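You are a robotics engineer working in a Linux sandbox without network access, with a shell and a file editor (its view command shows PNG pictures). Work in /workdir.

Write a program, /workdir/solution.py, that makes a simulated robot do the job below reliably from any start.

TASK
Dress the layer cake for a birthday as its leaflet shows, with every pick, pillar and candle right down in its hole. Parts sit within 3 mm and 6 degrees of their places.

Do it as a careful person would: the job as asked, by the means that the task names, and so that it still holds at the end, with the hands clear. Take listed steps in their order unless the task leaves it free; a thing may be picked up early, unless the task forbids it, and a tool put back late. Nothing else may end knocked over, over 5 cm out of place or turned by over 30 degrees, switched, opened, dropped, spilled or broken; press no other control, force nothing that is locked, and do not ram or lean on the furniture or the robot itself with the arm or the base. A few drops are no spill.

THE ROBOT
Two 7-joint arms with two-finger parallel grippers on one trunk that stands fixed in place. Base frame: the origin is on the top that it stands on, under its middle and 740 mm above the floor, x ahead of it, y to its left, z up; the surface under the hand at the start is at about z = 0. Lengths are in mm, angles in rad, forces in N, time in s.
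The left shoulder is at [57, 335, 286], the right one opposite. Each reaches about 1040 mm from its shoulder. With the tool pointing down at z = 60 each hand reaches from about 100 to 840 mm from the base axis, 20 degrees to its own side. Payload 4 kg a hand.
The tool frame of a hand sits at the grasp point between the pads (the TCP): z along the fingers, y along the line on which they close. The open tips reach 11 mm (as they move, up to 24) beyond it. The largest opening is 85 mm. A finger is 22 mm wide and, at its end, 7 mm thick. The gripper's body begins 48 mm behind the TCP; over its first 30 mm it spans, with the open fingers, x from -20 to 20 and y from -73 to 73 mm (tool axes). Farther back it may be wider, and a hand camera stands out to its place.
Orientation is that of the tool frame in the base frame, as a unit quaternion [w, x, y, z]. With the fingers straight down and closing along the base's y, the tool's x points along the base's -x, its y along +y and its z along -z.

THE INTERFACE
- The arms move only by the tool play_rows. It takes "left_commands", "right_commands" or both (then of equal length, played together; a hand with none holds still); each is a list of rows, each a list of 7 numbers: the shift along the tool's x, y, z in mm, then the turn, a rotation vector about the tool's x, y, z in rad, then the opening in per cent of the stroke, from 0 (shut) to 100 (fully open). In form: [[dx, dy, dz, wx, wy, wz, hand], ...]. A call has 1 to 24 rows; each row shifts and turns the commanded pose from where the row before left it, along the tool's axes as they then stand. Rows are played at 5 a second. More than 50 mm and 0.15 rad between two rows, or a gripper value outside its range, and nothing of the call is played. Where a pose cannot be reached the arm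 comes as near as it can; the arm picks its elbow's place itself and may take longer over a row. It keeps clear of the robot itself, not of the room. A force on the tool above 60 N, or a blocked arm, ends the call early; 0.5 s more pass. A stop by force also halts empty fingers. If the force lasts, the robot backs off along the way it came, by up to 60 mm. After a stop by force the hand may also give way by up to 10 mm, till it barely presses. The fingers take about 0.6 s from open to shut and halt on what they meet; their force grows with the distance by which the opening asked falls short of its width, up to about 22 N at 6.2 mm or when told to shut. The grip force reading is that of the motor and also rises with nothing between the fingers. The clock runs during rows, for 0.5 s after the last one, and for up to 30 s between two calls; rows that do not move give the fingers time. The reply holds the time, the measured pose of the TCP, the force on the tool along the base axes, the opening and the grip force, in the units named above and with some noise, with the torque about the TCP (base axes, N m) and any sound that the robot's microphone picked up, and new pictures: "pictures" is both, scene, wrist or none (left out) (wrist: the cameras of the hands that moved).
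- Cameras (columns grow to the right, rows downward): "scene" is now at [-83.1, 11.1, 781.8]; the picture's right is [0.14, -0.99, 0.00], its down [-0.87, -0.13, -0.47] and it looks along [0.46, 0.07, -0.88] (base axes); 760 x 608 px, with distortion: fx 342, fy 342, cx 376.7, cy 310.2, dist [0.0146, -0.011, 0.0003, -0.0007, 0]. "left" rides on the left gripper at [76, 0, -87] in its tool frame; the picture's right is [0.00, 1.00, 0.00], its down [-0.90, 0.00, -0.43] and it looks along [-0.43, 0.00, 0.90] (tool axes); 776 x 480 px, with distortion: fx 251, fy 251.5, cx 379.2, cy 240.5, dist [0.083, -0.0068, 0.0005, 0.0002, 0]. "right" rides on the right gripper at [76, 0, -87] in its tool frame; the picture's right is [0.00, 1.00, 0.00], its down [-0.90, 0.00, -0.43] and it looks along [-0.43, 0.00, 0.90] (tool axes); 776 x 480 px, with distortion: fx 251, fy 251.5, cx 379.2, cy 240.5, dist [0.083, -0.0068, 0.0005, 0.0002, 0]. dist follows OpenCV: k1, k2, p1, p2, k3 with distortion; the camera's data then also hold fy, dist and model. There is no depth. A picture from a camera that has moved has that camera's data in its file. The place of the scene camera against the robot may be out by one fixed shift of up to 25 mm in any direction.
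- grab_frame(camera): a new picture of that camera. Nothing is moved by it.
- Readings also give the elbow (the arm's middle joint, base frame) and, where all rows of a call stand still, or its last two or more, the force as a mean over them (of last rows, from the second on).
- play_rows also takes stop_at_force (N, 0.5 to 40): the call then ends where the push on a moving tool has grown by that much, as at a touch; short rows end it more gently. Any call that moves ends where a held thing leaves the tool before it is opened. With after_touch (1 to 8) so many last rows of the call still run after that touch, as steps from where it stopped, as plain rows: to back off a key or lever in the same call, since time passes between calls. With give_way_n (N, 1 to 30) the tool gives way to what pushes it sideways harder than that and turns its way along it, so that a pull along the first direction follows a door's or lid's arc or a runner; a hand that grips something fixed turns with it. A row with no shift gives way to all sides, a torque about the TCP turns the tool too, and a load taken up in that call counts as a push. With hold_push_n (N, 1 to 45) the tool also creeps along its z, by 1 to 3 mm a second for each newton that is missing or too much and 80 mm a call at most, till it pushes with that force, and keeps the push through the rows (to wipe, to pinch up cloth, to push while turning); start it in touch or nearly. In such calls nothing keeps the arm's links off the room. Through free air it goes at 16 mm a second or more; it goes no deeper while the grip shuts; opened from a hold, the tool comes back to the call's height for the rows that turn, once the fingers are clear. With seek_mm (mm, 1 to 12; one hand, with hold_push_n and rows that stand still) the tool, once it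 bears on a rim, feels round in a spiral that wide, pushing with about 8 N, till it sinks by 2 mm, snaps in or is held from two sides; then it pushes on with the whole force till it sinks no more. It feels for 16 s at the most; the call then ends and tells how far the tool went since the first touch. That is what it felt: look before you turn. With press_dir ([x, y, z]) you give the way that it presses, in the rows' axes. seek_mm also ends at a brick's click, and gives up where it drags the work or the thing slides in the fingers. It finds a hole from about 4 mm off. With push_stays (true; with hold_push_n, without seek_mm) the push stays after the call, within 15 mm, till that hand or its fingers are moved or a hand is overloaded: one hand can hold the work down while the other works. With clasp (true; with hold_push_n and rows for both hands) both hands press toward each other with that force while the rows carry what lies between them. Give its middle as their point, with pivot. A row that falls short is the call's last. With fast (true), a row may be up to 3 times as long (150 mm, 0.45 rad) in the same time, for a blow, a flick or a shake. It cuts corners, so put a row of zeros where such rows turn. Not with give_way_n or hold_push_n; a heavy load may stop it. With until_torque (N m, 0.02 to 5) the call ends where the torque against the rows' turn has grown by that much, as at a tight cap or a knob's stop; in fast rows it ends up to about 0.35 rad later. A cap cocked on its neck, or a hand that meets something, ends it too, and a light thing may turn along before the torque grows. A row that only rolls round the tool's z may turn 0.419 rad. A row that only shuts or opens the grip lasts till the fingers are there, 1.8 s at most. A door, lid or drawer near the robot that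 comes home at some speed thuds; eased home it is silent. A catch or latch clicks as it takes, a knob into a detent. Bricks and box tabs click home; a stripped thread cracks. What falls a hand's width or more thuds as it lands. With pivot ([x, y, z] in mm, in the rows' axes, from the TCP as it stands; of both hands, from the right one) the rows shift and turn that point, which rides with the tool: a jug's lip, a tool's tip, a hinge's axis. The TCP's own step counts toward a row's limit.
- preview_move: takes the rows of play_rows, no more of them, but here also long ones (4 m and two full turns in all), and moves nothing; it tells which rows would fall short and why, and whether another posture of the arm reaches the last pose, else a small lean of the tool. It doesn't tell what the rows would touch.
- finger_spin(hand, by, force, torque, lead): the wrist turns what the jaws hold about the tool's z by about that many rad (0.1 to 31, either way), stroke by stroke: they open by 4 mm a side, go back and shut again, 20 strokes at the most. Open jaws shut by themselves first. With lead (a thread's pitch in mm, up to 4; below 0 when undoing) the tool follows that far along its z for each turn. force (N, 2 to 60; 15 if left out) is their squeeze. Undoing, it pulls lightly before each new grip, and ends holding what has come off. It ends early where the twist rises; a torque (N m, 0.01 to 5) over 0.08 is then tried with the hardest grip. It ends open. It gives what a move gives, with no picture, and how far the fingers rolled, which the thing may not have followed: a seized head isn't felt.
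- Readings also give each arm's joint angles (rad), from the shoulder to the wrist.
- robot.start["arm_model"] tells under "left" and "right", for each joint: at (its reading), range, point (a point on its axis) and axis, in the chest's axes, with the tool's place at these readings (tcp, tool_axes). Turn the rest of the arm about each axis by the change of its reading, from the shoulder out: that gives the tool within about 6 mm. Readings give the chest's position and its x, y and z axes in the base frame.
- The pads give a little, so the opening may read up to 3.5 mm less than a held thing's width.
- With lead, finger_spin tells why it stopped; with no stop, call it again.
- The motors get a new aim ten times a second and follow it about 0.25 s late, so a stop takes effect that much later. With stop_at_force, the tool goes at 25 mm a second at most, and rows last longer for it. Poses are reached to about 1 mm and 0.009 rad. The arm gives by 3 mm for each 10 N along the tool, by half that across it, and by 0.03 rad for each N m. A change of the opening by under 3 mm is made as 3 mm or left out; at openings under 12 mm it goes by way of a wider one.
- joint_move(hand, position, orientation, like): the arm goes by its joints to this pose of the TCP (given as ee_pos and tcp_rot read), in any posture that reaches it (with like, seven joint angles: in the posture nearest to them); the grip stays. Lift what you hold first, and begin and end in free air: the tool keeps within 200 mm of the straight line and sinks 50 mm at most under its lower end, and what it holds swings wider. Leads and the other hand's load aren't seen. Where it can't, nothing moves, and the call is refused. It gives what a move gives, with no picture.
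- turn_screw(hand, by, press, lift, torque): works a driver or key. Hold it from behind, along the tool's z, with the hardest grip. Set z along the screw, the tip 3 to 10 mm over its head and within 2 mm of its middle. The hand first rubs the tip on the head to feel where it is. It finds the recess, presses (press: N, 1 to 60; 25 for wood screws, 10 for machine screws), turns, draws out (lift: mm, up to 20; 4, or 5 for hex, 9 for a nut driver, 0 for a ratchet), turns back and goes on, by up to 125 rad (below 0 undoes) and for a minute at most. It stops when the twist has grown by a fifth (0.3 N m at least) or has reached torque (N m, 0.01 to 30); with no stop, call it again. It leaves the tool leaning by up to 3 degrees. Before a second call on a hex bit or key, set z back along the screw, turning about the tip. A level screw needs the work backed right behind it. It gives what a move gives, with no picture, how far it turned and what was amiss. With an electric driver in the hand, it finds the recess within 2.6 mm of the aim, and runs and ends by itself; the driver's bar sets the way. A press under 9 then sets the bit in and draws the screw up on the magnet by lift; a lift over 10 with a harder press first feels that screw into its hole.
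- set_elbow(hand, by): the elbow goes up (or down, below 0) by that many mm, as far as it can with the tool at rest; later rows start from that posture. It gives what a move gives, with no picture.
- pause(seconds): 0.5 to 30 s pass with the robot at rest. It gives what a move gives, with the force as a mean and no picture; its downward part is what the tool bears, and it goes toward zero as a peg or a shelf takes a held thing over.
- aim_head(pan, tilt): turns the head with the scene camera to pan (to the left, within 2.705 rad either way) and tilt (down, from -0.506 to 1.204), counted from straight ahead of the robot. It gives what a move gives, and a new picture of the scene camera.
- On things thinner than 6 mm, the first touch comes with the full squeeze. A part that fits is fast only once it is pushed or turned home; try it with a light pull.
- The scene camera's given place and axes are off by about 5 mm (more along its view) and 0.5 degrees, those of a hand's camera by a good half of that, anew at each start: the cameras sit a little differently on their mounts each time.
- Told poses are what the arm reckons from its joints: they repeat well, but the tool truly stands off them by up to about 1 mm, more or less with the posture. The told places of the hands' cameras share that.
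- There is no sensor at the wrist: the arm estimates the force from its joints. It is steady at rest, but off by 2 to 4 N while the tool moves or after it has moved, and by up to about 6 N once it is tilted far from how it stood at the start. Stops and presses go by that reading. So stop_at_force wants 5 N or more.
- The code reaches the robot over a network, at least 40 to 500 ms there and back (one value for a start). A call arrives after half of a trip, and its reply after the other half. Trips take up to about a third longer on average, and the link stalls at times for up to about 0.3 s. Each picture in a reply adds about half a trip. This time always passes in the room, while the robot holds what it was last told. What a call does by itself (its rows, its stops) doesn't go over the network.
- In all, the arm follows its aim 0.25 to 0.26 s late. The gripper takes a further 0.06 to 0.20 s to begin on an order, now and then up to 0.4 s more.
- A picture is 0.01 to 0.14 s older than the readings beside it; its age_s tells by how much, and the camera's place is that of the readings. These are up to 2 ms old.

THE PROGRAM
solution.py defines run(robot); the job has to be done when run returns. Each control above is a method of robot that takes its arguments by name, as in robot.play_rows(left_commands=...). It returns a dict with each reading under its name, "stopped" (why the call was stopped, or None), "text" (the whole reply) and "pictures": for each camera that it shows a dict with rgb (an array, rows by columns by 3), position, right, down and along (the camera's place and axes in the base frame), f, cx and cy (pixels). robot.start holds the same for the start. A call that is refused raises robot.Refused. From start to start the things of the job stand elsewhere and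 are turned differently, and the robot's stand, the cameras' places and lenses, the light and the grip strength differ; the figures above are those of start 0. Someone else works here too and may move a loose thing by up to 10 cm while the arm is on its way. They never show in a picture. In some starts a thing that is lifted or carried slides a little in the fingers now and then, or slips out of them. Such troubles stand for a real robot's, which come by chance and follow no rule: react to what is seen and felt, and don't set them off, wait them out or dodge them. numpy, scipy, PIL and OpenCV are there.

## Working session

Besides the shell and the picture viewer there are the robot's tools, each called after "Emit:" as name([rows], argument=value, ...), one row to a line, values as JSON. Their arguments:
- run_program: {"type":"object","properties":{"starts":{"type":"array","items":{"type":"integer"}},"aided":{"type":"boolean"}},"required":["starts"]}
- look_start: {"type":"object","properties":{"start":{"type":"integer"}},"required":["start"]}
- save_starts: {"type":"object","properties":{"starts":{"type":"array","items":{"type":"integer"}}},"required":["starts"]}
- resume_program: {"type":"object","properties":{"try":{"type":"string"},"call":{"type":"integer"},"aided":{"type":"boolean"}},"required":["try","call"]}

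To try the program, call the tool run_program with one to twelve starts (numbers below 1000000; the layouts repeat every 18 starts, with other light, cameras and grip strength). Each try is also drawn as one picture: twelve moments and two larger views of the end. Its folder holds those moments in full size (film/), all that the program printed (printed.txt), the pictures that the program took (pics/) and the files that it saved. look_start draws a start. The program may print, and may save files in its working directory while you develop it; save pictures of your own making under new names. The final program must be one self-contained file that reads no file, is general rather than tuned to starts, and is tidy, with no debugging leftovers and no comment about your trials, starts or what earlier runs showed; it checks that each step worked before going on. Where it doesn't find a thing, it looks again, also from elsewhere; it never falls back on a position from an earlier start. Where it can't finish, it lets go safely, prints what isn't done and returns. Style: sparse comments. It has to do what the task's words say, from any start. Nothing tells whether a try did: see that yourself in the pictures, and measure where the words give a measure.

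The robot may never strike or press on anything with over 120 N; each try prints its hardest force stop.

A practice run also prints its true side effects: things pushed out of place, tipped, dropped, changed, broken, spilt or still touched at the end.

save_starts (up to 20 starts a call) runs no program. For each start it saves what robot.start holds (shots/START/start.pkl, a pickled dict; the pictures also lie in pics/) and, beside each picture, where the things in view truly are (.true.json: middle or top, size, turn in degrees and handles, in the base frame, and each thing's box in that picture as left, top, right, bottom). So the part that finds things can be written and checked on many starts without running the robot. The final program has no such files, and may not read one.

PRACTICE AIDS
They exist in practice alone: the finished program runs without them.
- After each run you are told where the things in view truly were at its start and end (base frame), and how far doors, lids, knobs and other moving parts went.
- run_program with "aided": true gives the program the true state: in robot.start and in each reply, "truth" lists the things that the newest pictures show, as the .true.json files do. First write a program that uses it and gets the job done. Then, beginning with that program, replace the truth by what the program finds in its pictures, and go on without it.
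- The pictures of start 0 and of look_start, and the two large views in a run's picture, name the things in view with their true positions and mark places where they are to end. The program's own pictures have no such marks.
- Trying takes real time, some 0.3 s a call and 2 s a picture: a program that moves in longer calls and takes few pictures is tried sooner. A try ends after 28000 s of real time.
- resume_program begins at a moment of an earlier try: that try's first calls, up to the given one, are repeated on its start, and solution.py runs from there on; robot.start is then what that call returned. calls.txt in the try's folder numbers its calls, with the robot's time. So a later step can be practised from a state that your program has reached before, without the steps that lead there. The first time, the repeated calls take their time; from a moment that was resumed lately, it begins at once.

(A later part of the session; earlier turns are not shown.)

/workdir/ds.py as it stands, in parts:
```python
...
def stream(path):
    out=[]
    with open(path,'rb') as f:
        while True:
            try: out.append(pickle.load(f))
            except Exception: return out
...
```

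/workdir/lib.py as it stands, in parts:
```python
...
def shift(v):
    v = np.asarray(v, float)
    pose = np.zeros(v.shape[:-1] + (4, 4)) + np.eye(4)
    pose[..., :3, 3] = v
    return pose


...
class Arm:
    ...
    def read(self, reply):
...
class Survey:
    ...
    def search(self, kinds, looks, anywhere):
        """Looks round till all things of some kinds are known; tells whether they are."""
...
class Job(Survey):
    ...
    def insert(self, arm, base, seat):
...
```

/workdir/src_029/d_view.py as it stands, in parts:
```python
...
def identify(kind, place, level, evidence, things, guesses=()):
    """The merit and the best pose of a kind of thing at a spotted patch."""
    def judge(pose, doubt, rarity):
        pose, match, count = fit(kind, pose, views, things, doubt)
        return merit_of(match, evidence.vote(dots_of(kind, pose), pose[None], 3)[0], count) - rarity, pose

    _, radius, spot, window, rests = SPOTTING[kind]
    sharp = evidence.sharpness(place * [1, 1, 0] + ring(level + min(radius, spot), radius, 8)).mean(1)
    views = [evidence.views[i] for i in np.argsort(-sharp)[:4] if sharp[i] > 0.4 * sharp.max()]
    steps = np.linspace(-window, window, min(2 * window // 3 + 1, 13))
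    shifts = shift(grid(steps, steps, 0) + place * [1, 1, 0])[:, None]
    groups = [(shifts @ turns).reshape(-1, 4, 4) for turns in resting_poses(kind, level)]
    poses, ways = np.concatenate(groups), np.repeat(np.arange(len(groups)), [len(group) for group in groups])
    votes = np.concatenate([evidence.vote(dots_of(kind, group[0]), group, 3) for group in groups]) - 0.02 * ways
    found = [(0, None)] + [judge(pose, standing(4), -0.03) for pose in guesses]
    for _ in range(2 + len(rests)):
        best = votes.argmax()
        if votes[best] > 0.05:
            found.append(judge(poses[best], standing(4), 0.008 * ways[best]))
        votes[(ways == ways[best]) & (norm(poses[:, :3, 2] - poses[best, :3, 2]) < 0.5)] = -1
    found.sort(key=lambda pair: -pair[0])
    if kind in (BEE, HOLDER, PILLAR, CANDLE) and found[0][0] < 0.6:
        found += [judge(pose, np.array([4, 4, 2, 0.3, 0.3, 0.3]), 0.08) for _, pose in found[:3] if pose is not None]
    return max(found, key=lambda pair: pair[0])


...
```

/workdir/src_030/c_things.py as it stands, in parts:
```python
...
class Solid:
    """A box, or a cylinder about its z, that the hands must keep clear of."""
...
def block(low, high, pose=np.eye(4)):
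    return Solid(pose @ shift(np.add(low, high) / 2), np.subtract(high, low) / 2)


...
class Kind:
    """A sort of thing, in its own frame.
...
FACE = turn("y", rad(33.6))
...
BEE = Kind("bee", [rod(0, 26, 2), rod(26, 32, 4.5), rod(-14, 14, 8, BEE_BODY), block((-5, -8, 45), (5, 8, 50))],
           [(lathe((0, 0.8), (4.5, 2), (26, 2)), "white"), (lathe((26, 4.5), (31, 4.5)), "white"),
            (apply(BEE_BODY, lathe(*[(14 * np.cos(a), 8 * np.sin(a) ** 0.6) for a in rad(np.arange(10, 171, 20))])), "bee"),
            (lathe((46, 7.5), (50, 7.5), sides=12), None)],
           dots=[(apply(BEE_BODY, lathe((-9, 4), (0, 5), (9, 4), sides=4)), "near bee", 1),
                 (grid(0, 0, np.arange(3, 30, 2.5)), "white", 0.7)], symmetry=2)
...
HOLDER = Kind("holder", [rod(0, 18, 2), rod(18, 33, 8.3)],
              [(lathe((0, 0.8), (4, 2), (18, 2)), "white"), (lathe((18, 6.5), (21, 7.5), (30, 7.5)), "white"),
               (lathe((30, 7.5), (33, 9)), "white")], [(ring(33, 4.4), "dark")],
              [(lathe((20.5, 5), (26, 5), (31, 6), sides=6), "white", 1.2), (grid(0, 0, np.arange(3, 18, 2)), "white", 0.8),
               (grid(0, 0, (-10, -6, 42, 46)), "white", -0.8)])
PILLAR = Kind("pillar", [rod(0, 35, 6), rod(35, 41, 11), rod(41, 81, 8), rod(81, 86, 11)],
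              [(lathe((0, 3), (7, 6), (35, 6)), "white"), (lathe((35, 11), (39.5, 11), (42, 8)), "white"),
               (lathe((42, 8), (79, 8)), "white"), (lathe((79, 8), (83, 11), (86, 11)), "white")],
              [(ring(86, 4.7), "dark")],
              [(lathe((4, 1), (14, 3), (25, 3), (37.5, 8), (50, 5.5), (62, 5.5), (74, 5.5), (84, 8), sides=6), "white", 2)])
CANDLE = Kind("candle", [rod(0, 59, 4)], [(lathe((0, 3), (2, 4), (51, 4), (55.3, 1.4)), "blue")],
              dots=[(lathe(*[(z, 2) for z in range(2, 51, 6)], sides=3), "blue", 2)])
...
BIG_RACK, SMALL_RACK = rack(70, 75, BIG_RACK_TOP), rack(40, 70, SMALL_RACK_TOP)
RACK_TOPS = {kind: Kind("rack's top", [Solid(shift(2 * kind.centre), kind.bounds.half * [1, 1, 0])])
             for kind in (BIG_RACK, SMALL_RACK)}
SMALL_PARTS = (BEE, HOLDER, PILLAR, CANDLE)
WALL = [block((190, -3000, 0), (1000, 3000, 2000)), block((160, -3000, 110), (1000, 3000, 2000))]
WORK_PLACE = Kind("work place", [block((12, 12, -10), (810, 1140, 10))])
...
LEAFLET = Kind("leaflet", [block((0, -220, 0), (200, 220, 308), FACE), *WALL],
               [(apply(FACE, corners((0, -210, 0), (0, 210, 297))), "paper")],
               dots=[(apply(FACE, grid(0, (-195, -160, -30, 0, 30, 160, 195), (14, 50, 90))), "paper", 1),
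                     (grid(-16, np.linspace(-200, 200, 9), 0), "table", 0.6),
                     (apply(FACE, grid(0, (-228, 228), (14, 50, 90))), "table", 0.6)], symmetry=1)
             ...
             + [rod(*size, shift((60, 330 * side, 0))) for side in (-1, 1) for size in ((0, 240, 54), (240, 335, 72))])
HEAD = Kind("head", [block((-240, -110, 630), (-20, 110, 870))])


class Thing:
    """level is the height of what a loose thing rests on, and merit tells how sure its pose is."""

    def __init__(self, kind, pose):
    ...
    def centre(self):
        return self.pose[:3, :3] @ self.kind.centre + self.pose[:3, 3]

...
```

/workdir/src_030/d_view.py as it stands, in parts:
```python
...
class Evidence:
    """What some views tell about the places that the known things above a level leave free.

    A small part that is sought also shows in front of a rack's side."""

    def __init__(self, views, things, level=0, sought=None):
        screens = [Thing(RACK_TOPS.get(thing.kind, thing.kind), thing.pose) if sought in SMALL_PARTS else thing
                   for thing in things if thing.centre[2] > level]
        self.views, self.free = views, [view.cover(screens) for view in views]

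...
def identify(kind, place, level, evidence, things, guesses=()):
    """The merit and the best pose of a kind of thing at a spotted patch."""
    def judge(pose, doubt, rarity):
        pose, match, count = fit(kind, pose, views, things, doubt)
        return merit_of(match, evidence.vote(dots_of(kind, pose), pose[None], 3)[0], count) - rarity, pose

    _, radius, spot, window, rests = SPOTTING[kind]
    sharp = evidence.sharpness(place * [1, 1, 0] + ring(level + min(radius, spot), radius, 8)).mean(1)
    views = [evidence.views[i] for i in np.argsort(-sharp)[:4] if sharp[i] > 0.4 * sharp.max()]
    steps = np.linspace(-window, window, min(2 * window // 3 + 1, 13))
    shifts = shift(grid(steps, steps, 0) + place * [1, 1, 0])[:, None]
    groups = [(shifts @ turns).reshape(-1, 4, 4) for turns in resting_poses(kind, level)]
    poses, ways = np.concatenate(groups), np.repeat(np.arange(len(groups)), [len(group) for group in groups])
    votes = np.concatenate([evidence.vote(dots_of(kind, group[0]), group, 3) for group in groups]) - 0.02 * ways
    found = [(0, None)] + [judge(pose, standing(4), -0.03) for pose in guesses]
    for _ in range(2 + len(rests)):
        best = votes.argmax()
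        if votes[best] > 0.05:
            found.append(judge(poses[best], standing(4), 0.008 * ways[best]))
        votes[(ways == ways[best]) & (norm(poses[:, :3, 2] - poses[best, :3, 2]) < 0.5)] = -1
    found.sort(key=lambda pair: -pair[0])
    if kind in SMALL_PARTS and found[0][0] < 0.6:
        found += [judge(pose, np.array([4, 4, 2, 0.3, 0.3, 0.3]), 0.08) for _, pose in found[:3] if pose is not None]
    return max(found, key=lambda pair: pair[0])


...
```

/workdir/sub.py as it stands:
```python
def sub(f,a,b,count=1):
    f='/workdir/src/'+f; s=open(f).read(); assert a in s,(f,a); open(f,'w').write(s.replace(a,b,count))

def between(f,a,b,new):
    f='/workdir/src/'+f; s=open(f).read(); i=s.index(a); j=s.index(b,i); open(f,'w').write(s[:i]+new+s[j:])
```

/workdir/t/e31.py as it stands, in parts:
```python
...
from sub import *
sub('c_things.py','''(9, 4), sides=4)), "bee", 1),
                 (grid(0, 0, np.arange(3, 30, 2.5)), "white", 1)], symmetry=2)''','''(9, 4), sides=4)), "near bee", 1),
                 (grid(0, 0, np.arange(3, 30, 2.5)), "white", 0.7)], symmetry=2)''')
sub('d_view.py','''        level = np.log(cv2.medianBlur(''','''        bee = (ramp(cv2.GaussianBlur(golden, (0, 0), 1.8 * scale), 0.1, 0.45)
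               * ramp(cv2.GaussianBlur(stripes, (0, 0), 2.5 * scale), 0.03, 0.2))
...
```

```bash
cd /workdir && python - <<'EOF'
from sub import *
sub('c_things.py','''RACK_TOPS = {kind: Kind("rack's top", [Solid(shift(2 * kind.centre), kind.bounds.half * [1, 1, 0])])
             for kind in (BIG_RACK, SMALL_RACK)}
SMALL_PARTS = (BEE, HOLDER, PILLAR, CANDLE)
''','')
sub('c_things.py','''HEAD = Kind("head", [block((-240, -110, 630), (-20, 110, 870))])
''','''HEAD = Kind("head", [block((-240, -110, 630), (-20, 110, 870))])
# Small parts show well in front of a rack's side, and bees also on the leaflet's margin. Only the rest hides them.
SCREENS = {part: {kind: Kind("rack's top", [Solid(shift(2 * kind.centre), kind.bounds.half * [1, 1, 0])])
                  for kind in (BIG_RACK, SMALL_RACK)} for part in (BEE, HOLDER, PILLAR, CANDLE)}
SCREENS[BEE][LEAFLET] = Kind("leaflet's print", [block((0, -220, 16), (200, 220, 308), FACE)])
''')
between('d_view.py','''    """What some views tell about the places that the known''','''        self.views, self.free = views,''','''    """What some views tell about the places that the known things above a level leave free for a sought kind."""

    def __init__(self, views, things, level=0, sought=None):
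        screens = [Thing(SCREENS.get(sought, {}).get(thing.kind, thing.kind), thing.pose)
                   for thing in things if thing.centre[2] > level]
''')
sub('d_view.py','if kind in SMALL_PARTS and found[0][0] < 0.6:','if kind in (BEE, HOLDER, PILLAR, CANDLE) and found[0][0] < 0.6:')
EOF
python build.py; awk '$1>=2775 && $1<3000' runs/030_start158/log.txt | grep -v ' cake [0-9]' | cut -c1-170; grep -nE '^ *(156[5-9]|157[0-9]|158[0-9]|159[0-8])\b' runs/030_start158/calls.txt | cut -c1-200
```

```text
2778 1460 547   refit cake match 0.60 n 92 vote 0.77 shown 0.34 d [ 0.1 -0.1 -0. ] [ 0.  0. -0.]
2778 1460 547   side off [-1.2  0.5  0.5]
2778 1460 547   seated 0.71 n 663 at [333.8 -40.2 155.9] yaw 60 tilt 0 TRUE [1.2 0.2 1.1] yaw -90.0 tilt 0
2778 1460 547   off [-0.   0.2 -0.2] [ 0.1 -0.3  0.1]
2780 1462 548 == hexagon cake at [ 141.1 -182.8   18. ] yaw 27 tilt 0 TRUE [ 0.9 -0.2 -0. ] yaw 116.0 tilt 0
2783 1464 549   refit hexagon cake match 0.77 n 150 vote 0.84 shown 1.00 d [-0.5  0.1 -0. ] [-0.  -0.  -0.8]
2786 1465 549   plan left place w 50 gap 15.0 [ 0. -0. -1.] [-0.   0.  35.2] [-0.  0. -1.]
2788 1467 550   refit hexagon cake match 0.75 n 108 vote 0.88 shown 1.00 d [0.3 0.5 0. ] [-0.  -0.  -0.1]
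2791 1469 551   refit hexagon cake match 0.75 n 120 vote 0.62 shown 1.00 d [-0.2 -0.1  0. ] [ 0.  -0.   0.2]
2794 1471 551    settle 1 [ 0.4  0.3 -0.7]
2797 1474 551    settle 1 [ 0.2 -0.5 -0.5]
2800 1477 551 STOP play_rows stopped in row 2 (left hand): the held thing left the tool; the commanded pose is now the 
2800 1477 551   closed 45.6 [-0.   0.1  0.6] [ 1.  -0.2  0. ] at [ 140.7 -182.4   18. ] yaw 26 tilt 0 TRUE [ 0.3 -0.6 -0. ] yaw 116.0 tilt 0
2810 1483 554   refit plate match 0.70 n 159 vote 0.81 shown 0.46 d [-0.6  0.8 -0. ] [-0.   0.   0.1]
2816 1487 556   refit plate match 0.64 n 156 vote 0.83 shown 0.34 d [-0.1  0.  -0. ] [-0.   0.   0.1]
2816 1487 556   side off [-2.3  1.6  0.2]
2816 1487 556   grip hexagon cake match 0.64 (0.65) n 367 d [-0.2 -1.  -0.2] [ 0.4 -0.5  0.2] w 45.6
2822 1493 556    settle 5 [-0.1 -0.1 -0.2]
2822 1493 556   tip at [353.5  -3.7 160.8] yaw -120 tilt 0 TRUE [ 1.5 -0.3  0.2] yaw -150.0 tilt 1
2837 1506 556    felt 0.0 [-1.4 -1.3 -1.2 -1.2 -0.8 -0.8 -1.   0.2  0.3  0.3  1.2  1.3] [0.  0.5 2.7] [-0.4  1.  -0.2] None
2840 1509 558   refit plate match 0.64 n 215 vote 0.69 shown 0.66 d [-0.3 -1.   0. ] [0.  0.  0.2]
2840 1509 558   side off [-2.1  1.2  0.3]
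2840 1509 558   seated 0.67 n 363 at [353.6  -4.5 152.3] yaw 60 tilt 0 TRUE [ 2.4 -0.5 -0.3] yaw -150.0 tilt 0
2840 1509 558   off [ 0.4 -0.6  1.2] [ 0.3 -0.1 -0.3]
2841 1511 559 == hexagon cake at [ 264.  -421.1   18. ] yaw 57 tilt 0 TRUE [2.  1.1 0. ] yaw -93.0 tilt 0
2851 1513 559   plan left place w 50 gap 15.0 [ 0.1 -0.2 -1. ] [-5.4  0.  35.2] [ 0.3 -0.  -1. ]
2854 1515 560   refit hexagon cake match 0.75 n 103 vote 0.97 shown 1.00 d [ 1.   0.6 -0. ] [0.  0.  0.2]
2857 1517 561   refit hexagon cake match 0.75 n 121 vote 0.97 shown 1.00 d [-0.1  0.2 -0. ] [ 0.   0.  -0.2]
2859 1518 561    settle 0 [-0.2  0.5  0.2]
2862 1521 561    settle 1 [-0.3  0.5 -0.3]
2865 1524 561 STOP play_rows stopped in row 2 (left hand): the held thing left the tool; the commanded pose is now the 
2865 1524 561   closed 46.0 [-0.3  0.3  0.1] [-0.1 -0.8 -0.7] at [ 264.8 -420.3   18. ] yaw 57 tilt 0 TRUE [ 1.2 -0.7  0. ] yaw -93.0 tilt 0
2874 1530 564   refit plate match 0.55 n 246 vote 0.24 shown 0.68 d [0.6 0.8 0. ] [-0.  -0.  -0.1]
2884 1534 566   refit plate match 0.54 n 266 vote 0.21 shown 0.61 d [-0.1  0.   0. ] [-0. -0.  0.]
2884 1534 566   side off [-1.8  1.9  0.1]
2884 1534 566   grip hexagon cake match 0.62 (0.63) n 376 d [-0.6 -0.2 -0.4] [-0.3  0.8 -0.1] w 45.6
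2891 1540 566    settle 5 [-0.3 -0.1 -0. ]
2891 1540 566   tip at [292.6 -39.6 160.6] yaw -180 tilt 0 TRUE [ 1.4 -0.4 -0.6] yaw -29.0 tilt 1
2905 1553 566    free [-1.2 -1.2 -1.  -1.  -1.  -1.  -1.3 -0.7 -1.6 -0.4 -1.   1.1  2. ] [ 0.1 -1.   2. ] [ 0.3 -0.4 -1.2]
2909 1556 568   refit plate match 0.52 n 271 vote 0.29 shown 0.65 d [ 0.3 -0.2  0. ] [-0.  -0.   0.2]
2909 1556 568   side off [-1.8  1.7  0.1]
2909 1556 568   seated 0.64 n 379 at [292.5 -39.8 152.6] yaw -179 tilt 0 TRUE [ 1.5 -0.2 -0.6] yaw -29.0 tilt 0
2909 1556 568   off [ 0.  -0.2  1.5] [0.3 0.1 0.3]
2910 1558 569 == hexagon cake at [ 254.  -319.3   18. ] yaw 0 tilt 0 TRUE [ 2.   0.3 -0. ] yaw -90.0 tilt 0
2917 1560 569   plan left place w 50 gap 15.0 [-0. -0. -1.] [ 0.   0.  35.2] [-0. -0. -1.]
2919 1562 570   refit hexagon cake match 0.74 n 109 vote 0.90 shown 1.00 d [ 0.5  1.1 -0. ] [0.  0.  0.1]
2922 1564 571   refit hexagon cake match 0.73 n 120 vote 0.68 shown 1.00 d [-0.2  0.3 -0. ] [ 0.   0.  -0.1]
2926 1567 571    settle 2 [-0.3  0.3 -0.2]
2929 1570 571    settle 1 [ 0.2  0.5 -0.7]
2932 1573 571 STOP play_rows stopped in row 2 (left hand): the held thing left the tool; the commanded pose is now the 
2932 1573 571   closed 46.4 [-0.  -0.1  1. ] [0.3 0.  0.6] at [ 254.3 -318.    18. ] yaw 0 tilt 0 TRUE [1.7 0.  0. ] yaw -90.0 tilt 0
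2936 1576 572   grip hexagon cake match 0.11 (0.10) n 121 d [-1.7 -0.1 15. ] [ 0.5 -5.1 -0. ] w 46.4
2936 1576 572   GONE at [ 254.2 -318.1  135.4] yaw -180 tilt 1
2936 1576 572 !!  the hexagon cake has left the fingers
2942 1578 573   explore [ 250. -315.   36.] ['hexagon cake', 'bee']
2947 1581 575 == hexagon cake at [ 255.8 -320.1   18. ] yaw 1 tilt 0 TRUE [1.2 0.1 0. ] yaw -89.0 tilt 0
2950 1582 575   plan left place w 50 gap 15.0 [ 0.  0. -1.] [ 0.   0.  35.2] [-0.  0. -1.]
2953 1584 576   refit hexagon cake match 0.40 n 108 vote 0.82 shown 1.00 d [-0.1  0.7 -0. ] [ 0.   0.  -0.5]
2953 1584 576   refit rack match 0.75 n 69 vote 0.75 shown 0.79 d [ 0.5  1.2 -0. ] [-0. -0.  0.]
2956 1586 577   refit hexagon cake match 0.36 n 120 vote 0.79 shown 1.00 d [ 0.   0.3 -0. ] [-0.   0.   0.6]
2956 1586 577   refit rack match 0.73 n 61 vote 0.90 shown 0.62 d [ 0.  -0.1 -0. ] [-0. -0.  0.]
2958 1587 577    settle 0 [-0.   0.2 -0.1]
2959 1588 577    settle 0 [-0.1 -0.  -0.3]
2962 1591 577   closed 40.9 [ 0.   0.2 -1. ] [ 0.5 -0.2 -0.1] at [ 255.7 -319.3   17.9] yaw 0 tilt 0 TRUE [ 1.3 -0.7  0.1] yaw -90.0 tilt 0
2963 1592 577 STOP play_rows stopped in row 2 (left hand): the held thing left the tool; the commanded pose is now the 
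2967 1595 578   grip hexagon cake match 0.67 (0.31) n 121 d [ 0.7  0.  15.2] [ 0.1 -1.  -0. ] w 45.6
2970 1596 578 SOUND heard: thud
2970 1597 579   grip hexagon cake match 0.20 (0.16) n 222 d [ 1.4  0.2 -6.7] [ 0.1 -0.2 -0. ] w 45.6
2970 1597 579   GONE at [354.5 -74.6 235.2] yaw 120 tilt 0
2970 1597 579 !!  the hexagon cake has left the fingers
2974 1599 580   explore [ 310. -186.   36.] ['hexagon cake', 'bee']
2980 1602 582   cand bee 0.41 [ 335. -133.   74.] 1.0
2980 1602 582   explore [ 322. -183.   36.] ['hexagon cake', 'bee']
2989 1606 584   cand bee 0.22 [ 336. -130.   74.] 1.0
2989 1606 584   explore [ 331. -123.   86.] ['hexagon cake', 'bee']
2999 1610 586   cand bee 0.5 [ 336. -135.   76.] 0.99
2999 1610 586   cand bee 0.5 [ 336. -135.   76.] 0.99
2999 1610 586   explore [ 319. -183.   36.] ['hexagon cake', 'bee']
1565:1565 2924.7 s play_rows
1566:1566 2925.5 s play_rows
1567:1567 2926.2 s play_rows
1568:1568 2927.8 s play_rows
1569:1569 2928.5 s play_rows
1570:1570 2929.3 s play_rows
1571:1571 2930.4 s play_rows
1572:1572 2931.4 s play_rows
1573:1573 2932.9 s play_rows
1574:1574 2934.6 s play_rows
1575:1575 2936.0 s play_rows
1576:1576 2936.7 s play_rows
1577:1577 2942.2 s play_rows
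1578:1578 2942.2 s grab_frame
1579:1579 2946.9 s play_rows
1580:1580 2947.7 s play_rows
1581:1581 2947.8 s grab_frame
1582:1582 2950.5 s play_rows
1583:1583 2952.3 s play_rows
1584:1584 2953.0 s play_rows
1585:1585 2955.4 s play_rows
1586:1586 2956.2 s play_rows
1587:1587 2958.0 s play_rows
1588:1588 2959.5 s play_rows
1589:1589 2960.7 s play_rows
1590:1590 2961.6 s play_rows
1591:1591 2962.6 s play_rows
1592:1592 2963.4 s play_rows
1593:1593 2964.9 s play_rows
1594:1594 2966.3 s play_rows
1595:1595 2967.0 s play_rows
1596:1596 2970.2 s play_rows
1597:1597 2970.9 s play_rows
1598:1598 2974.3 s play_rows
```

```bash
cd /workdir && for f in runs/02[4-9]_start* runs/030_start*; do echo $f $(grep -c 'closed' $f/log.txt) $(grep -E 'has left the fingers' $f/log.txt | sed -E 's/.*the (.*) has left.*/\1/' | tr '\n' ',') ; done | awk 'NF>2'; echo; grep -h -B12 'hexagon cake has left' runs/02[0-9]_start*/log.txt runs/030_start*/log.txt | grep -E 'closed|GONE|SOUND' | cut -c1-150
```

```text
runs/026_start108 23 hexagon cake,
runs/028_start128 27 hexagon cake,
runs/029_start146 23 hexagon cake,
runs/030_start149 25 hexagon cake,hexagon cake,hexagon cake,
runs/030_start158 13 hexagon cake,hexagon cake,
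runs/030_start161 23 hexagon cake,

1279 790 166   closed 48.4 [ 0.2 -0.1 -0.2] [0.9 0.6 0.7] at [ 262.  -117.9   18. ] yaw 48 tilt 0 TRUE [-0.  -1.1 -0. ] yaw -102.0 tilt 0
1285 794 167   GONE at [ 262.2 -117.2  132.4] yaw 108 tilt 0
2354 1668 322   closed 46.8 [0.  0.2 0.2] [ 0.4 -0.5  1.6] at [ 287.2 -353.3   18. ] yaw 60 tilt 0 TRUE [ 1.8  2.3 -0. ] yaw -150.0 tilt 0
2360 1673 323   GONE at [ 287.6 -353.7  133.8] yaw -120 tilt 0
1773 901 200   closed 44.8 [ 0.2  0.  -0.2] [-2.1 -1.6  3.6] at [ 177.9 -149.9   18. ] yaw 31 tilt 0 TRUE [ 0.1 -0.1 -0. ] yaw -119.0 tilt 0
1779 905 201   GONE at [ 177.6 -149.4  132.9] yaw 91 tilt 0
1621 1072 240   closed 46.5 [ 0.6 -0.1  0.4] [0.3 0.1 0.5] at [ 158.7 -329.4   17.9] yaw 30 tilt 0 TRUE [0.3 0.4 0.1] yaw 0.0 tilt 0
1625 1075 241   GONE at [ 159.8 -329.3  134.9] yaw -150 tilt 0
1653 1089 245   closed 46.8 [ 0.7 -0.3  0.3] [ 1.4 -0.1  2.3] at [ 159.4 -324.6   17.9] yaw 32 tilt 0 TRUE [-0.4  0.6  0.1] yaw 2.0 tilt 0
1658 1093 246   GONE at [ 158.3 -324.9  133.4] yaw -148 tilt 0
1687 1108 250   closed 46.8 [0.4 0.  0.7] [-0.4  0.4  0.7] at [ 155.8 -322.9   17.9] yaw 33 tilt 0 TRUE [ 0.2 -0.1  0.1] yaw 3.0 tilt 0
1691 1111 251   GONE at [ 155.5 -322.8  135. ] yaw -147 tilt 1
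2932 1573 571   closed 46.4 [-0.  -0.1  1. ] [0.3 0.  0.6] at [ 254.3 -318.    18. ] yaw 0 tilt 0 TRUE [1.7 0.  0. ] yaw -90.0 tilt 0
2936 1576 572   GONE at [ 254.2 -318.1  135.4] yaw -180 tilt 1
2962 1591 577   closed 40.9 [ 0.   0.2 -1. ] [ 0.5 -0.2 -0.1] at [ 255.7 -319.3   17.9] yaw 0 tilt 0 TRUE [ 1.3 -0.7  0.1] yaw -90.0 tilt 0
2970 1596 578 SOUND heard: thud
2970 1597 579   GONE at [354.5 -74.6 235.2] yaw 120 tilt 0
1437 908 194   closed 44.8 [-0.4 -0.2  0.3] [ 1.9  1.1 -1.4] at [ 196.6 -160.6   18. ] yaw 53 tilt 0
1441 911 195   GONE at [ 196.7 -161.8  132.4] yaw 113 tilt 0
```

```bash
cd /workdir && cat > t/h1.py <<'EOF'
import sys,pickle; sys.path.insert(0,'/workdir')
from ds import stream
C=stream(f'/workdir/runs/{sys.argv[1]}/calls.pkl'); print(len(C),type(C[0]), C[5] if not isinstance(C[5],dict) else {k:str(v)[:200] for k,v in C[5].items()})
EOF
python t/h1.py 030_start158 | cut -c1-1500; python hv.py 030 158 w70 255,-319,18 569-578 held 577 
```

```text
2107 <class 'dict'> {'n': '6', 'k': 'play_rows', 'a': "{'pictures': 'wrist', 'left_commands': [[0.0, 0.0, 0.0, 0.0, 0.0, 0.0, 23.529411764705884]]}", 'o': "{'stopped': None, 'time': 11.4, 'left_ee_pos': [370.4, -39.2, 166.6], 'left_tcp_rot': [0.148, -0.285, 0.933, 0.163], 'left_ft_force': [0.3, 2.1, 1.4], 'left_mean force': [0.3, 2.12, 1.43], 'left_ft_to", 'aims': '[array([[ -0.79,  -0.58,   0.18, 370.19],\n       [ -0.48,   0.78,   0.39, -39.19],\n       [ -0.37,   0.22,  -0.9 , 166.9 ],\n       [  0.  ,   0.  ,   0.  ,   1.  ]]), array([[   0.  ,    1.  ,    0.  '}
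```

View /workdir/v/a.png

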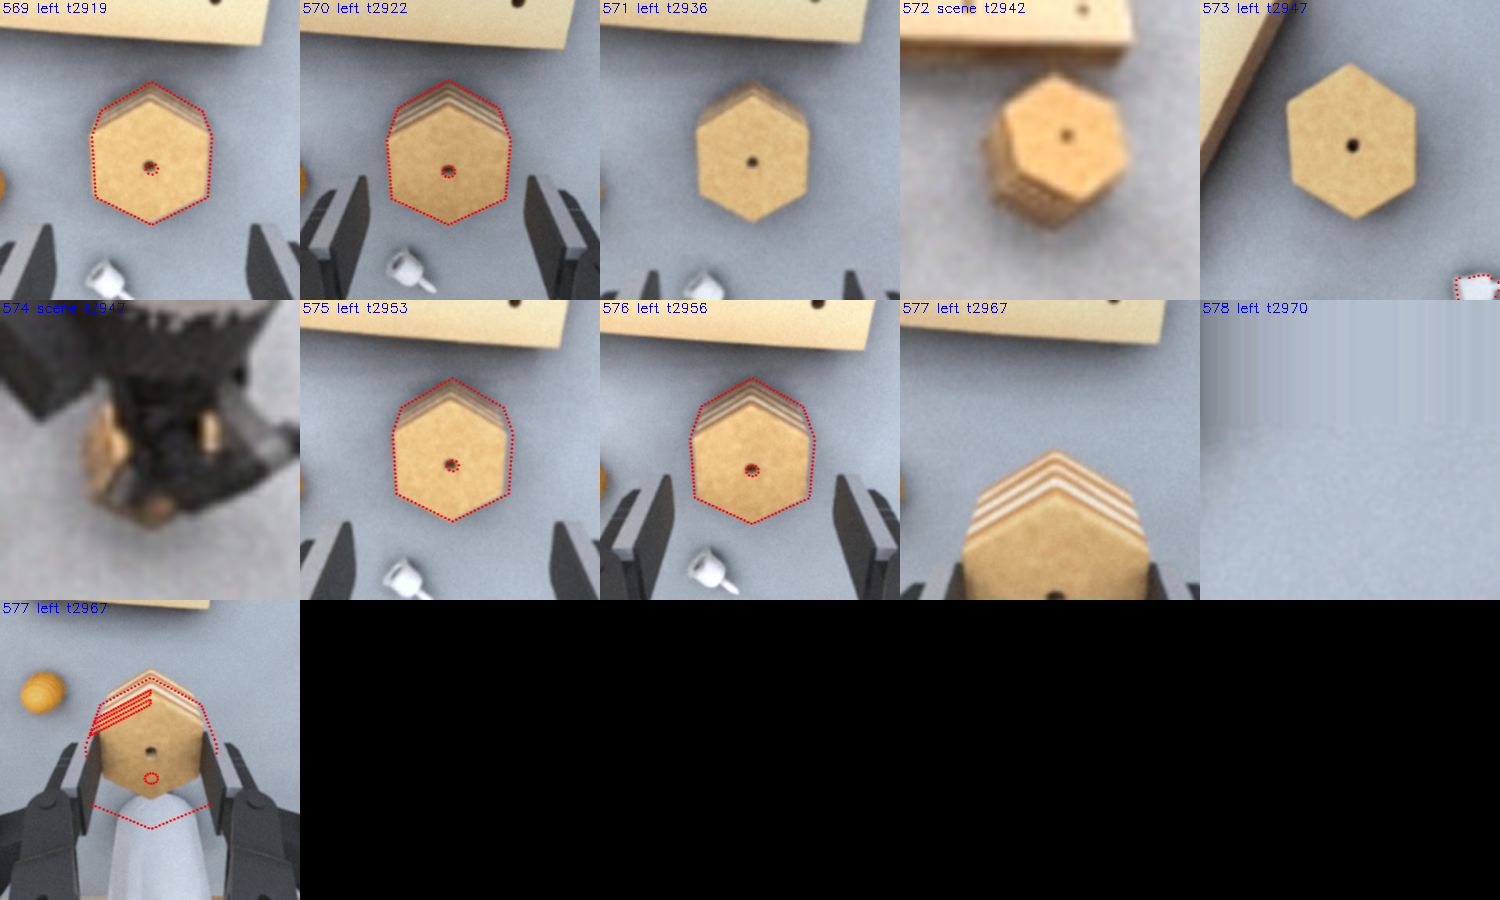

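```bash
cd /workdir && cat > t/h2.py <<'EOF'
"""widths and grip forces in hexagon picks"""
import sys,pickle,glob,re; sys.path.insert(0,'/workdir')
from ds import stream
for f in sorted(sum((glob.glob('/workdir/runs/'+a) for a in sys.argv[1:]),[])):
    C=stream(f+'/calls.pkl'); log=open(f+'/log.txt').read().splitlines(); arm=None
    for j,l in enumerate(log):
        m=re.search(r'plan (\w+) \w+ w (\d+)',l)
        if m: arm,w=m[1],int(m[2])
        if 'closed' in l and w==50:
            k=int(l.split()[1]); rest=' '.join(log[j:j+16]); rest=rest.split('== ')[0]
            s=' '.join('%4.1f/%-4.1f%s'%(c['o'][arm+'_gripper_width'],c['o'][arm+'_grip_force'],'*' if c['o']['stopped'] else ' ') for c in C[k-4:k+5])
            g=re.search(r'grip hexagon cake match \S+ \S+ n \d+ d (\[.*?\])',rest)
            print(f[-12:],arm[0],s,'GONE' if 'GONE' in rest else '',g and g[1])
EOF
python t/h2.py '030*' '029*' '028_start128' '026_start108'
```

```text
Traceback (most recent call last):
  File "/workdir/t/h2.py", line 9, in <module>
    if 'closed' in l and w==50:
                         ^
NameError: name 'w' is not defined
```

```bash
cd /workdir && sed -i "s/arm=None$/arm=None; w=0/; s/r'plan (\\\\w+) \\\\w+ w/r'plan (\\\\w+) [\\\\w ]+? w/" t/h2.py && python t/h2.py '030*' '029*' '028_start128' '026_start108'
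```

```text
026_start108 l 59.2/0.0   51.9/0.1   48.7/0.1 * 48.4/5.5 * 46.4/0.0 * 46.4/0.1   46.4/0.0   46.4/0.0   46.4/0.1   GONE [-2.6 -0.3 13.4]
026_start108 l 59.2/0.1   52.5/0.1   48.7/0.7   46.1/2.0   45.5/1.9   45.5/1.7   45.5/2.0   45.5/1.2   45.5/1.4    [ 1.6  0.2 -0.5]
026_start108 l 58.9/0.0   51.6/0.0   49.3/0.9   45.2/2.0   45.2/2.1   45.2/2.4   45.2/2.0   45.2/1.7   45.2/2.0    [-1.4  0.8 -0.4]
026_start108 l 59.2/0.1   51.9/0.1   46.4/15.0  46.4/3.0 * 45.5/1.9   45.5/1.5   45.5/1.3   45.5/1.6   45.5/1.5    [ 0.8 -0.2 -0.7]
028_start128 l 58.9/0.0   52.0/0.0   48.8/0.1 * 46.0/2.9 * 45.6/1.7   45.6/1.1   45.6/1.2   45.6/1.3   45.6/1.4    [-0.4  0.5 -0.5]
028_start128 l 59.6/0.0   52.8/0.0   49.6/1.9   46.8/1.7 * 45.6/5.3 * 45.6/0.1 * 45.6/0.1   45.6/0.1   45.6/0.1   GONE [-0.3  0.5 -5.6]
028_start128 l 59.6/0.0   52.8/0.0   49.2/1.0   45.2/1.6 * 45.2/1.8   45.2/2.0   45.2/1.6   45.2/1.5   45.2/1.5    [ 2.   0.2 -2.1]
028_start128 l 58.9/0.1   51.6/0.1   47.2/1.3   44.8/2.2   44.8/1.8   44.8/2.2   44.8/1.9   44.8/2.2   44.8/1.7    [ 0.5  0.5 -0.6]
029_start117 l 59.7/0.0   52.8/0.1   49.0/0.9   44.8/2.5   44.8/2.6   44.8/2.2   44.8/1.5   44.8/1.8   44.8/1.6    [ 1.1 -0.3 -0.5]
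029_start117 l 58.9/0.0   52.1/0.0   49.8/0.9   44.5/2.4   44.5/2.4   44.5/2.2   44.5/2.3   44.5/1.9   44.5/2.3    [ 0.3 -0.2 -1. ]
029_start117 l 59.3/0.0   52.1/0.1   43.3/11.6  46.0/2.0   45.6/2.1   45.6/2.3   46.0/2.0   45.6/2.0   46.0/2.5    [ 1.8 -0.1 -0.4]
029_start128 l 58.9/0.1   52.0/0.1   47.2/1.8   44.8/1.9   44.8/1.9   44.8/1.7   44.8/2.1   44.8/2.1   44.8/1.5    [ 0.2 -0.2 -0.7]
029_start128 l 58.9/0.1   52.0/0.1   49.6/1.1   43.6/2.9   43.6/3.1   43.6/3.0   43.6/3.4   43.6/3.1   43.6/2.8    [ 1.  -0.5 -1. ]
029_start128 l 59.6/0.0   52.4/0.1   49.2/1.5   44.4/3.3   44.0/2.5   44.0/2.0   44.0/2.3   44.0/2.5   44.0/2.3    [-0.1  0.7 -1.2]
029_start135 l 58.9/0.1   51.9/0.0   49.1/1.0   46.0/1.4 * 46.0/1.0   46.0/0.8   46.0/1.0   46.0/1.2   46.0/1.3    [ 0.6 -0.5 -0.3]
029_start135 l 58.9/0.1   51.9/0.1   49.5/0.9   43.7/3.2   43.7/2.7   43.7/2.9   43.7/3.1   43.7/3.2   43.7/2.6    [-0.   0.  -0.4]
029_start135 l 59.3/0.1   52.3/0.0   48.8/1.8   43.7/2.5   43.7/3.0   43.7/3.0   43.7/2.6   43.7/2.7   43.7/2.7    [ 1.6 -0.3 -0.3]
029_start139 l 59.6/0.1   52.4/0.1   48.8/0.9   46.1/2.7   45.5/1.5   45.5/1.1   45.5/1.4   45.5/1.9   45.5/1.1    [ 0.7  0.3 -0.6]
029_start139 l 58.9/0.0   51.7/0.0   49.1/1.3   46.4/1.7   46.1/1.3   46.1/1.2   46.1/1.3   46.1/1.3   46.1/1.0    [-0.5 -0.  -0.8]
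029_start139 l 58.9/0.0   52.0/0.2   49.1/1.4 * 46.1/2.1   45.5/1.5   45.5/1.8   45.5/2.1   45.5/2.0   46.1/2.0    [ 0.5 -0.6 -1.2]
029_start146 l 58.8/0.0   51.9/0.0   48.9/0.0 * 44.8/2.5   46.8/0.2   45.2/0.0 * 45.2/0.0   45.2/0.1   45.2/0.0   GONE [ 2.2 -0.  -0.4]
029_start146 l 59.2/0.0   52.4/0.1   48.9/0.6   45.6/2.0   45.6/1.5   45.6/1.9   45.6/1.6   45.6/1.8   45.6/1.6    [ 0.8 -0.4 -1. ]
029_start146 l 59.6/0.1   52.4/0.0   48.9/0.7   44.8/2.7   44.8/2.0   44.8/1.9   44.8/2.6   44.8/2.1   44.8/1.9    [ 0.1 -0.4 -0.6]
029_start146 l 58.8/0.1   51.9/0.1   50.4/0.0   47.6/6.4 * 45.6/1.7   45.6/2.2   45.6/1.9   45.6/1.5   45.6/1.7    [-0.5  0.2 -0.5]
029_start156 r 59.2/0.0   52.5/0.0   48.8/0.6   45.6/2.0   45.6/1.6   45.6/2.6   45.6/2.3   45.6/2.0   45.6/2.1    [ 0.2 -0.4 -0.5]
029_start156 r 59.5/0.1   52.5/0.1   49.6/2.1   45.1/2.8   45.1/2.1   45.1/2.1   45.1/2.7   45.1/2.6   45.1/1.9    [ 0.9  0.1 -0.8]
029_start156 l 59.2/0.1   52.0/0.1   49.3/0.0 * 45.6/2.1   45.1/2.2   45.1/2.3   45.1/2.4   45.1/1.7 * 45.1/2.3    [-1.4 -0.6  6. ]
030_start148 l 59.3/0.1   52.1/0.1   47.5/12.3  45.6/1.8   45.6/1.1   45.6/1.3   45.6/1.6   45.6/1.3   45.6/1.4    [-1.6 -0.3 -0.7]
030_start148 l 58.8/0.1   52.1/0.0   49.7/0.8   45.6/2.2   45.1/2.1   45.1/1.4   45.1/1.9   45.1/1.8   45.1/1.7    [ 1.9 -0.5 -0.4]
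030_start148 l 59.5/0.1   52.3/0.0   49.2/0.7   46.1/1.8   46.1/1.6   46.1/1.5   46.1/2.0   46.1/1.4   46.1/1.4    [ 0.7  0.7 -0.5]
030_start149 l 58.8/0.0   52.0/0.1   49.2/0.1 * 45.2/2.6   45.2/1.8   45.2/2.5   45.2/2.1   45.2/1.8   45.2/2.5    [ 0.3  0.5 -0.2]
030_start149 l 59.2/0.1   52.0/0.1   47.2/0.8   45.2/1.9   45.2/2.4   45.2/2.3   45.2/2.0   45.2/1.9   45.2/1.8    [-0.   0.  -0.4]Traceback (most recent call last):
  File "/workdir/t/h2.py", line 11, in <module>
    s=' '.join('%4.1f/%-4.1f%s'%(c['o'][arm+'_gripper_width'],c['o'][arm+'_grip_force'],'*' if c['o']['stopped'] else ' ') for c in C[k-4:k+5])
  File "/workdir/t/h2.py", line 11, in <genexpr>
    s=' '.join('%4.1f/%-4.1f%s'%(c['o'][arm+'_gripper_width'],c['o'][arm+'_grip_force'],'*' if c['o']['stopped'] else ' ') for c in C[k-4:k+5])
                                 ~~~~~~^^^^^^^^^^^^^^^^^^^^^^
KeyError: 'left_gripper_width'
```

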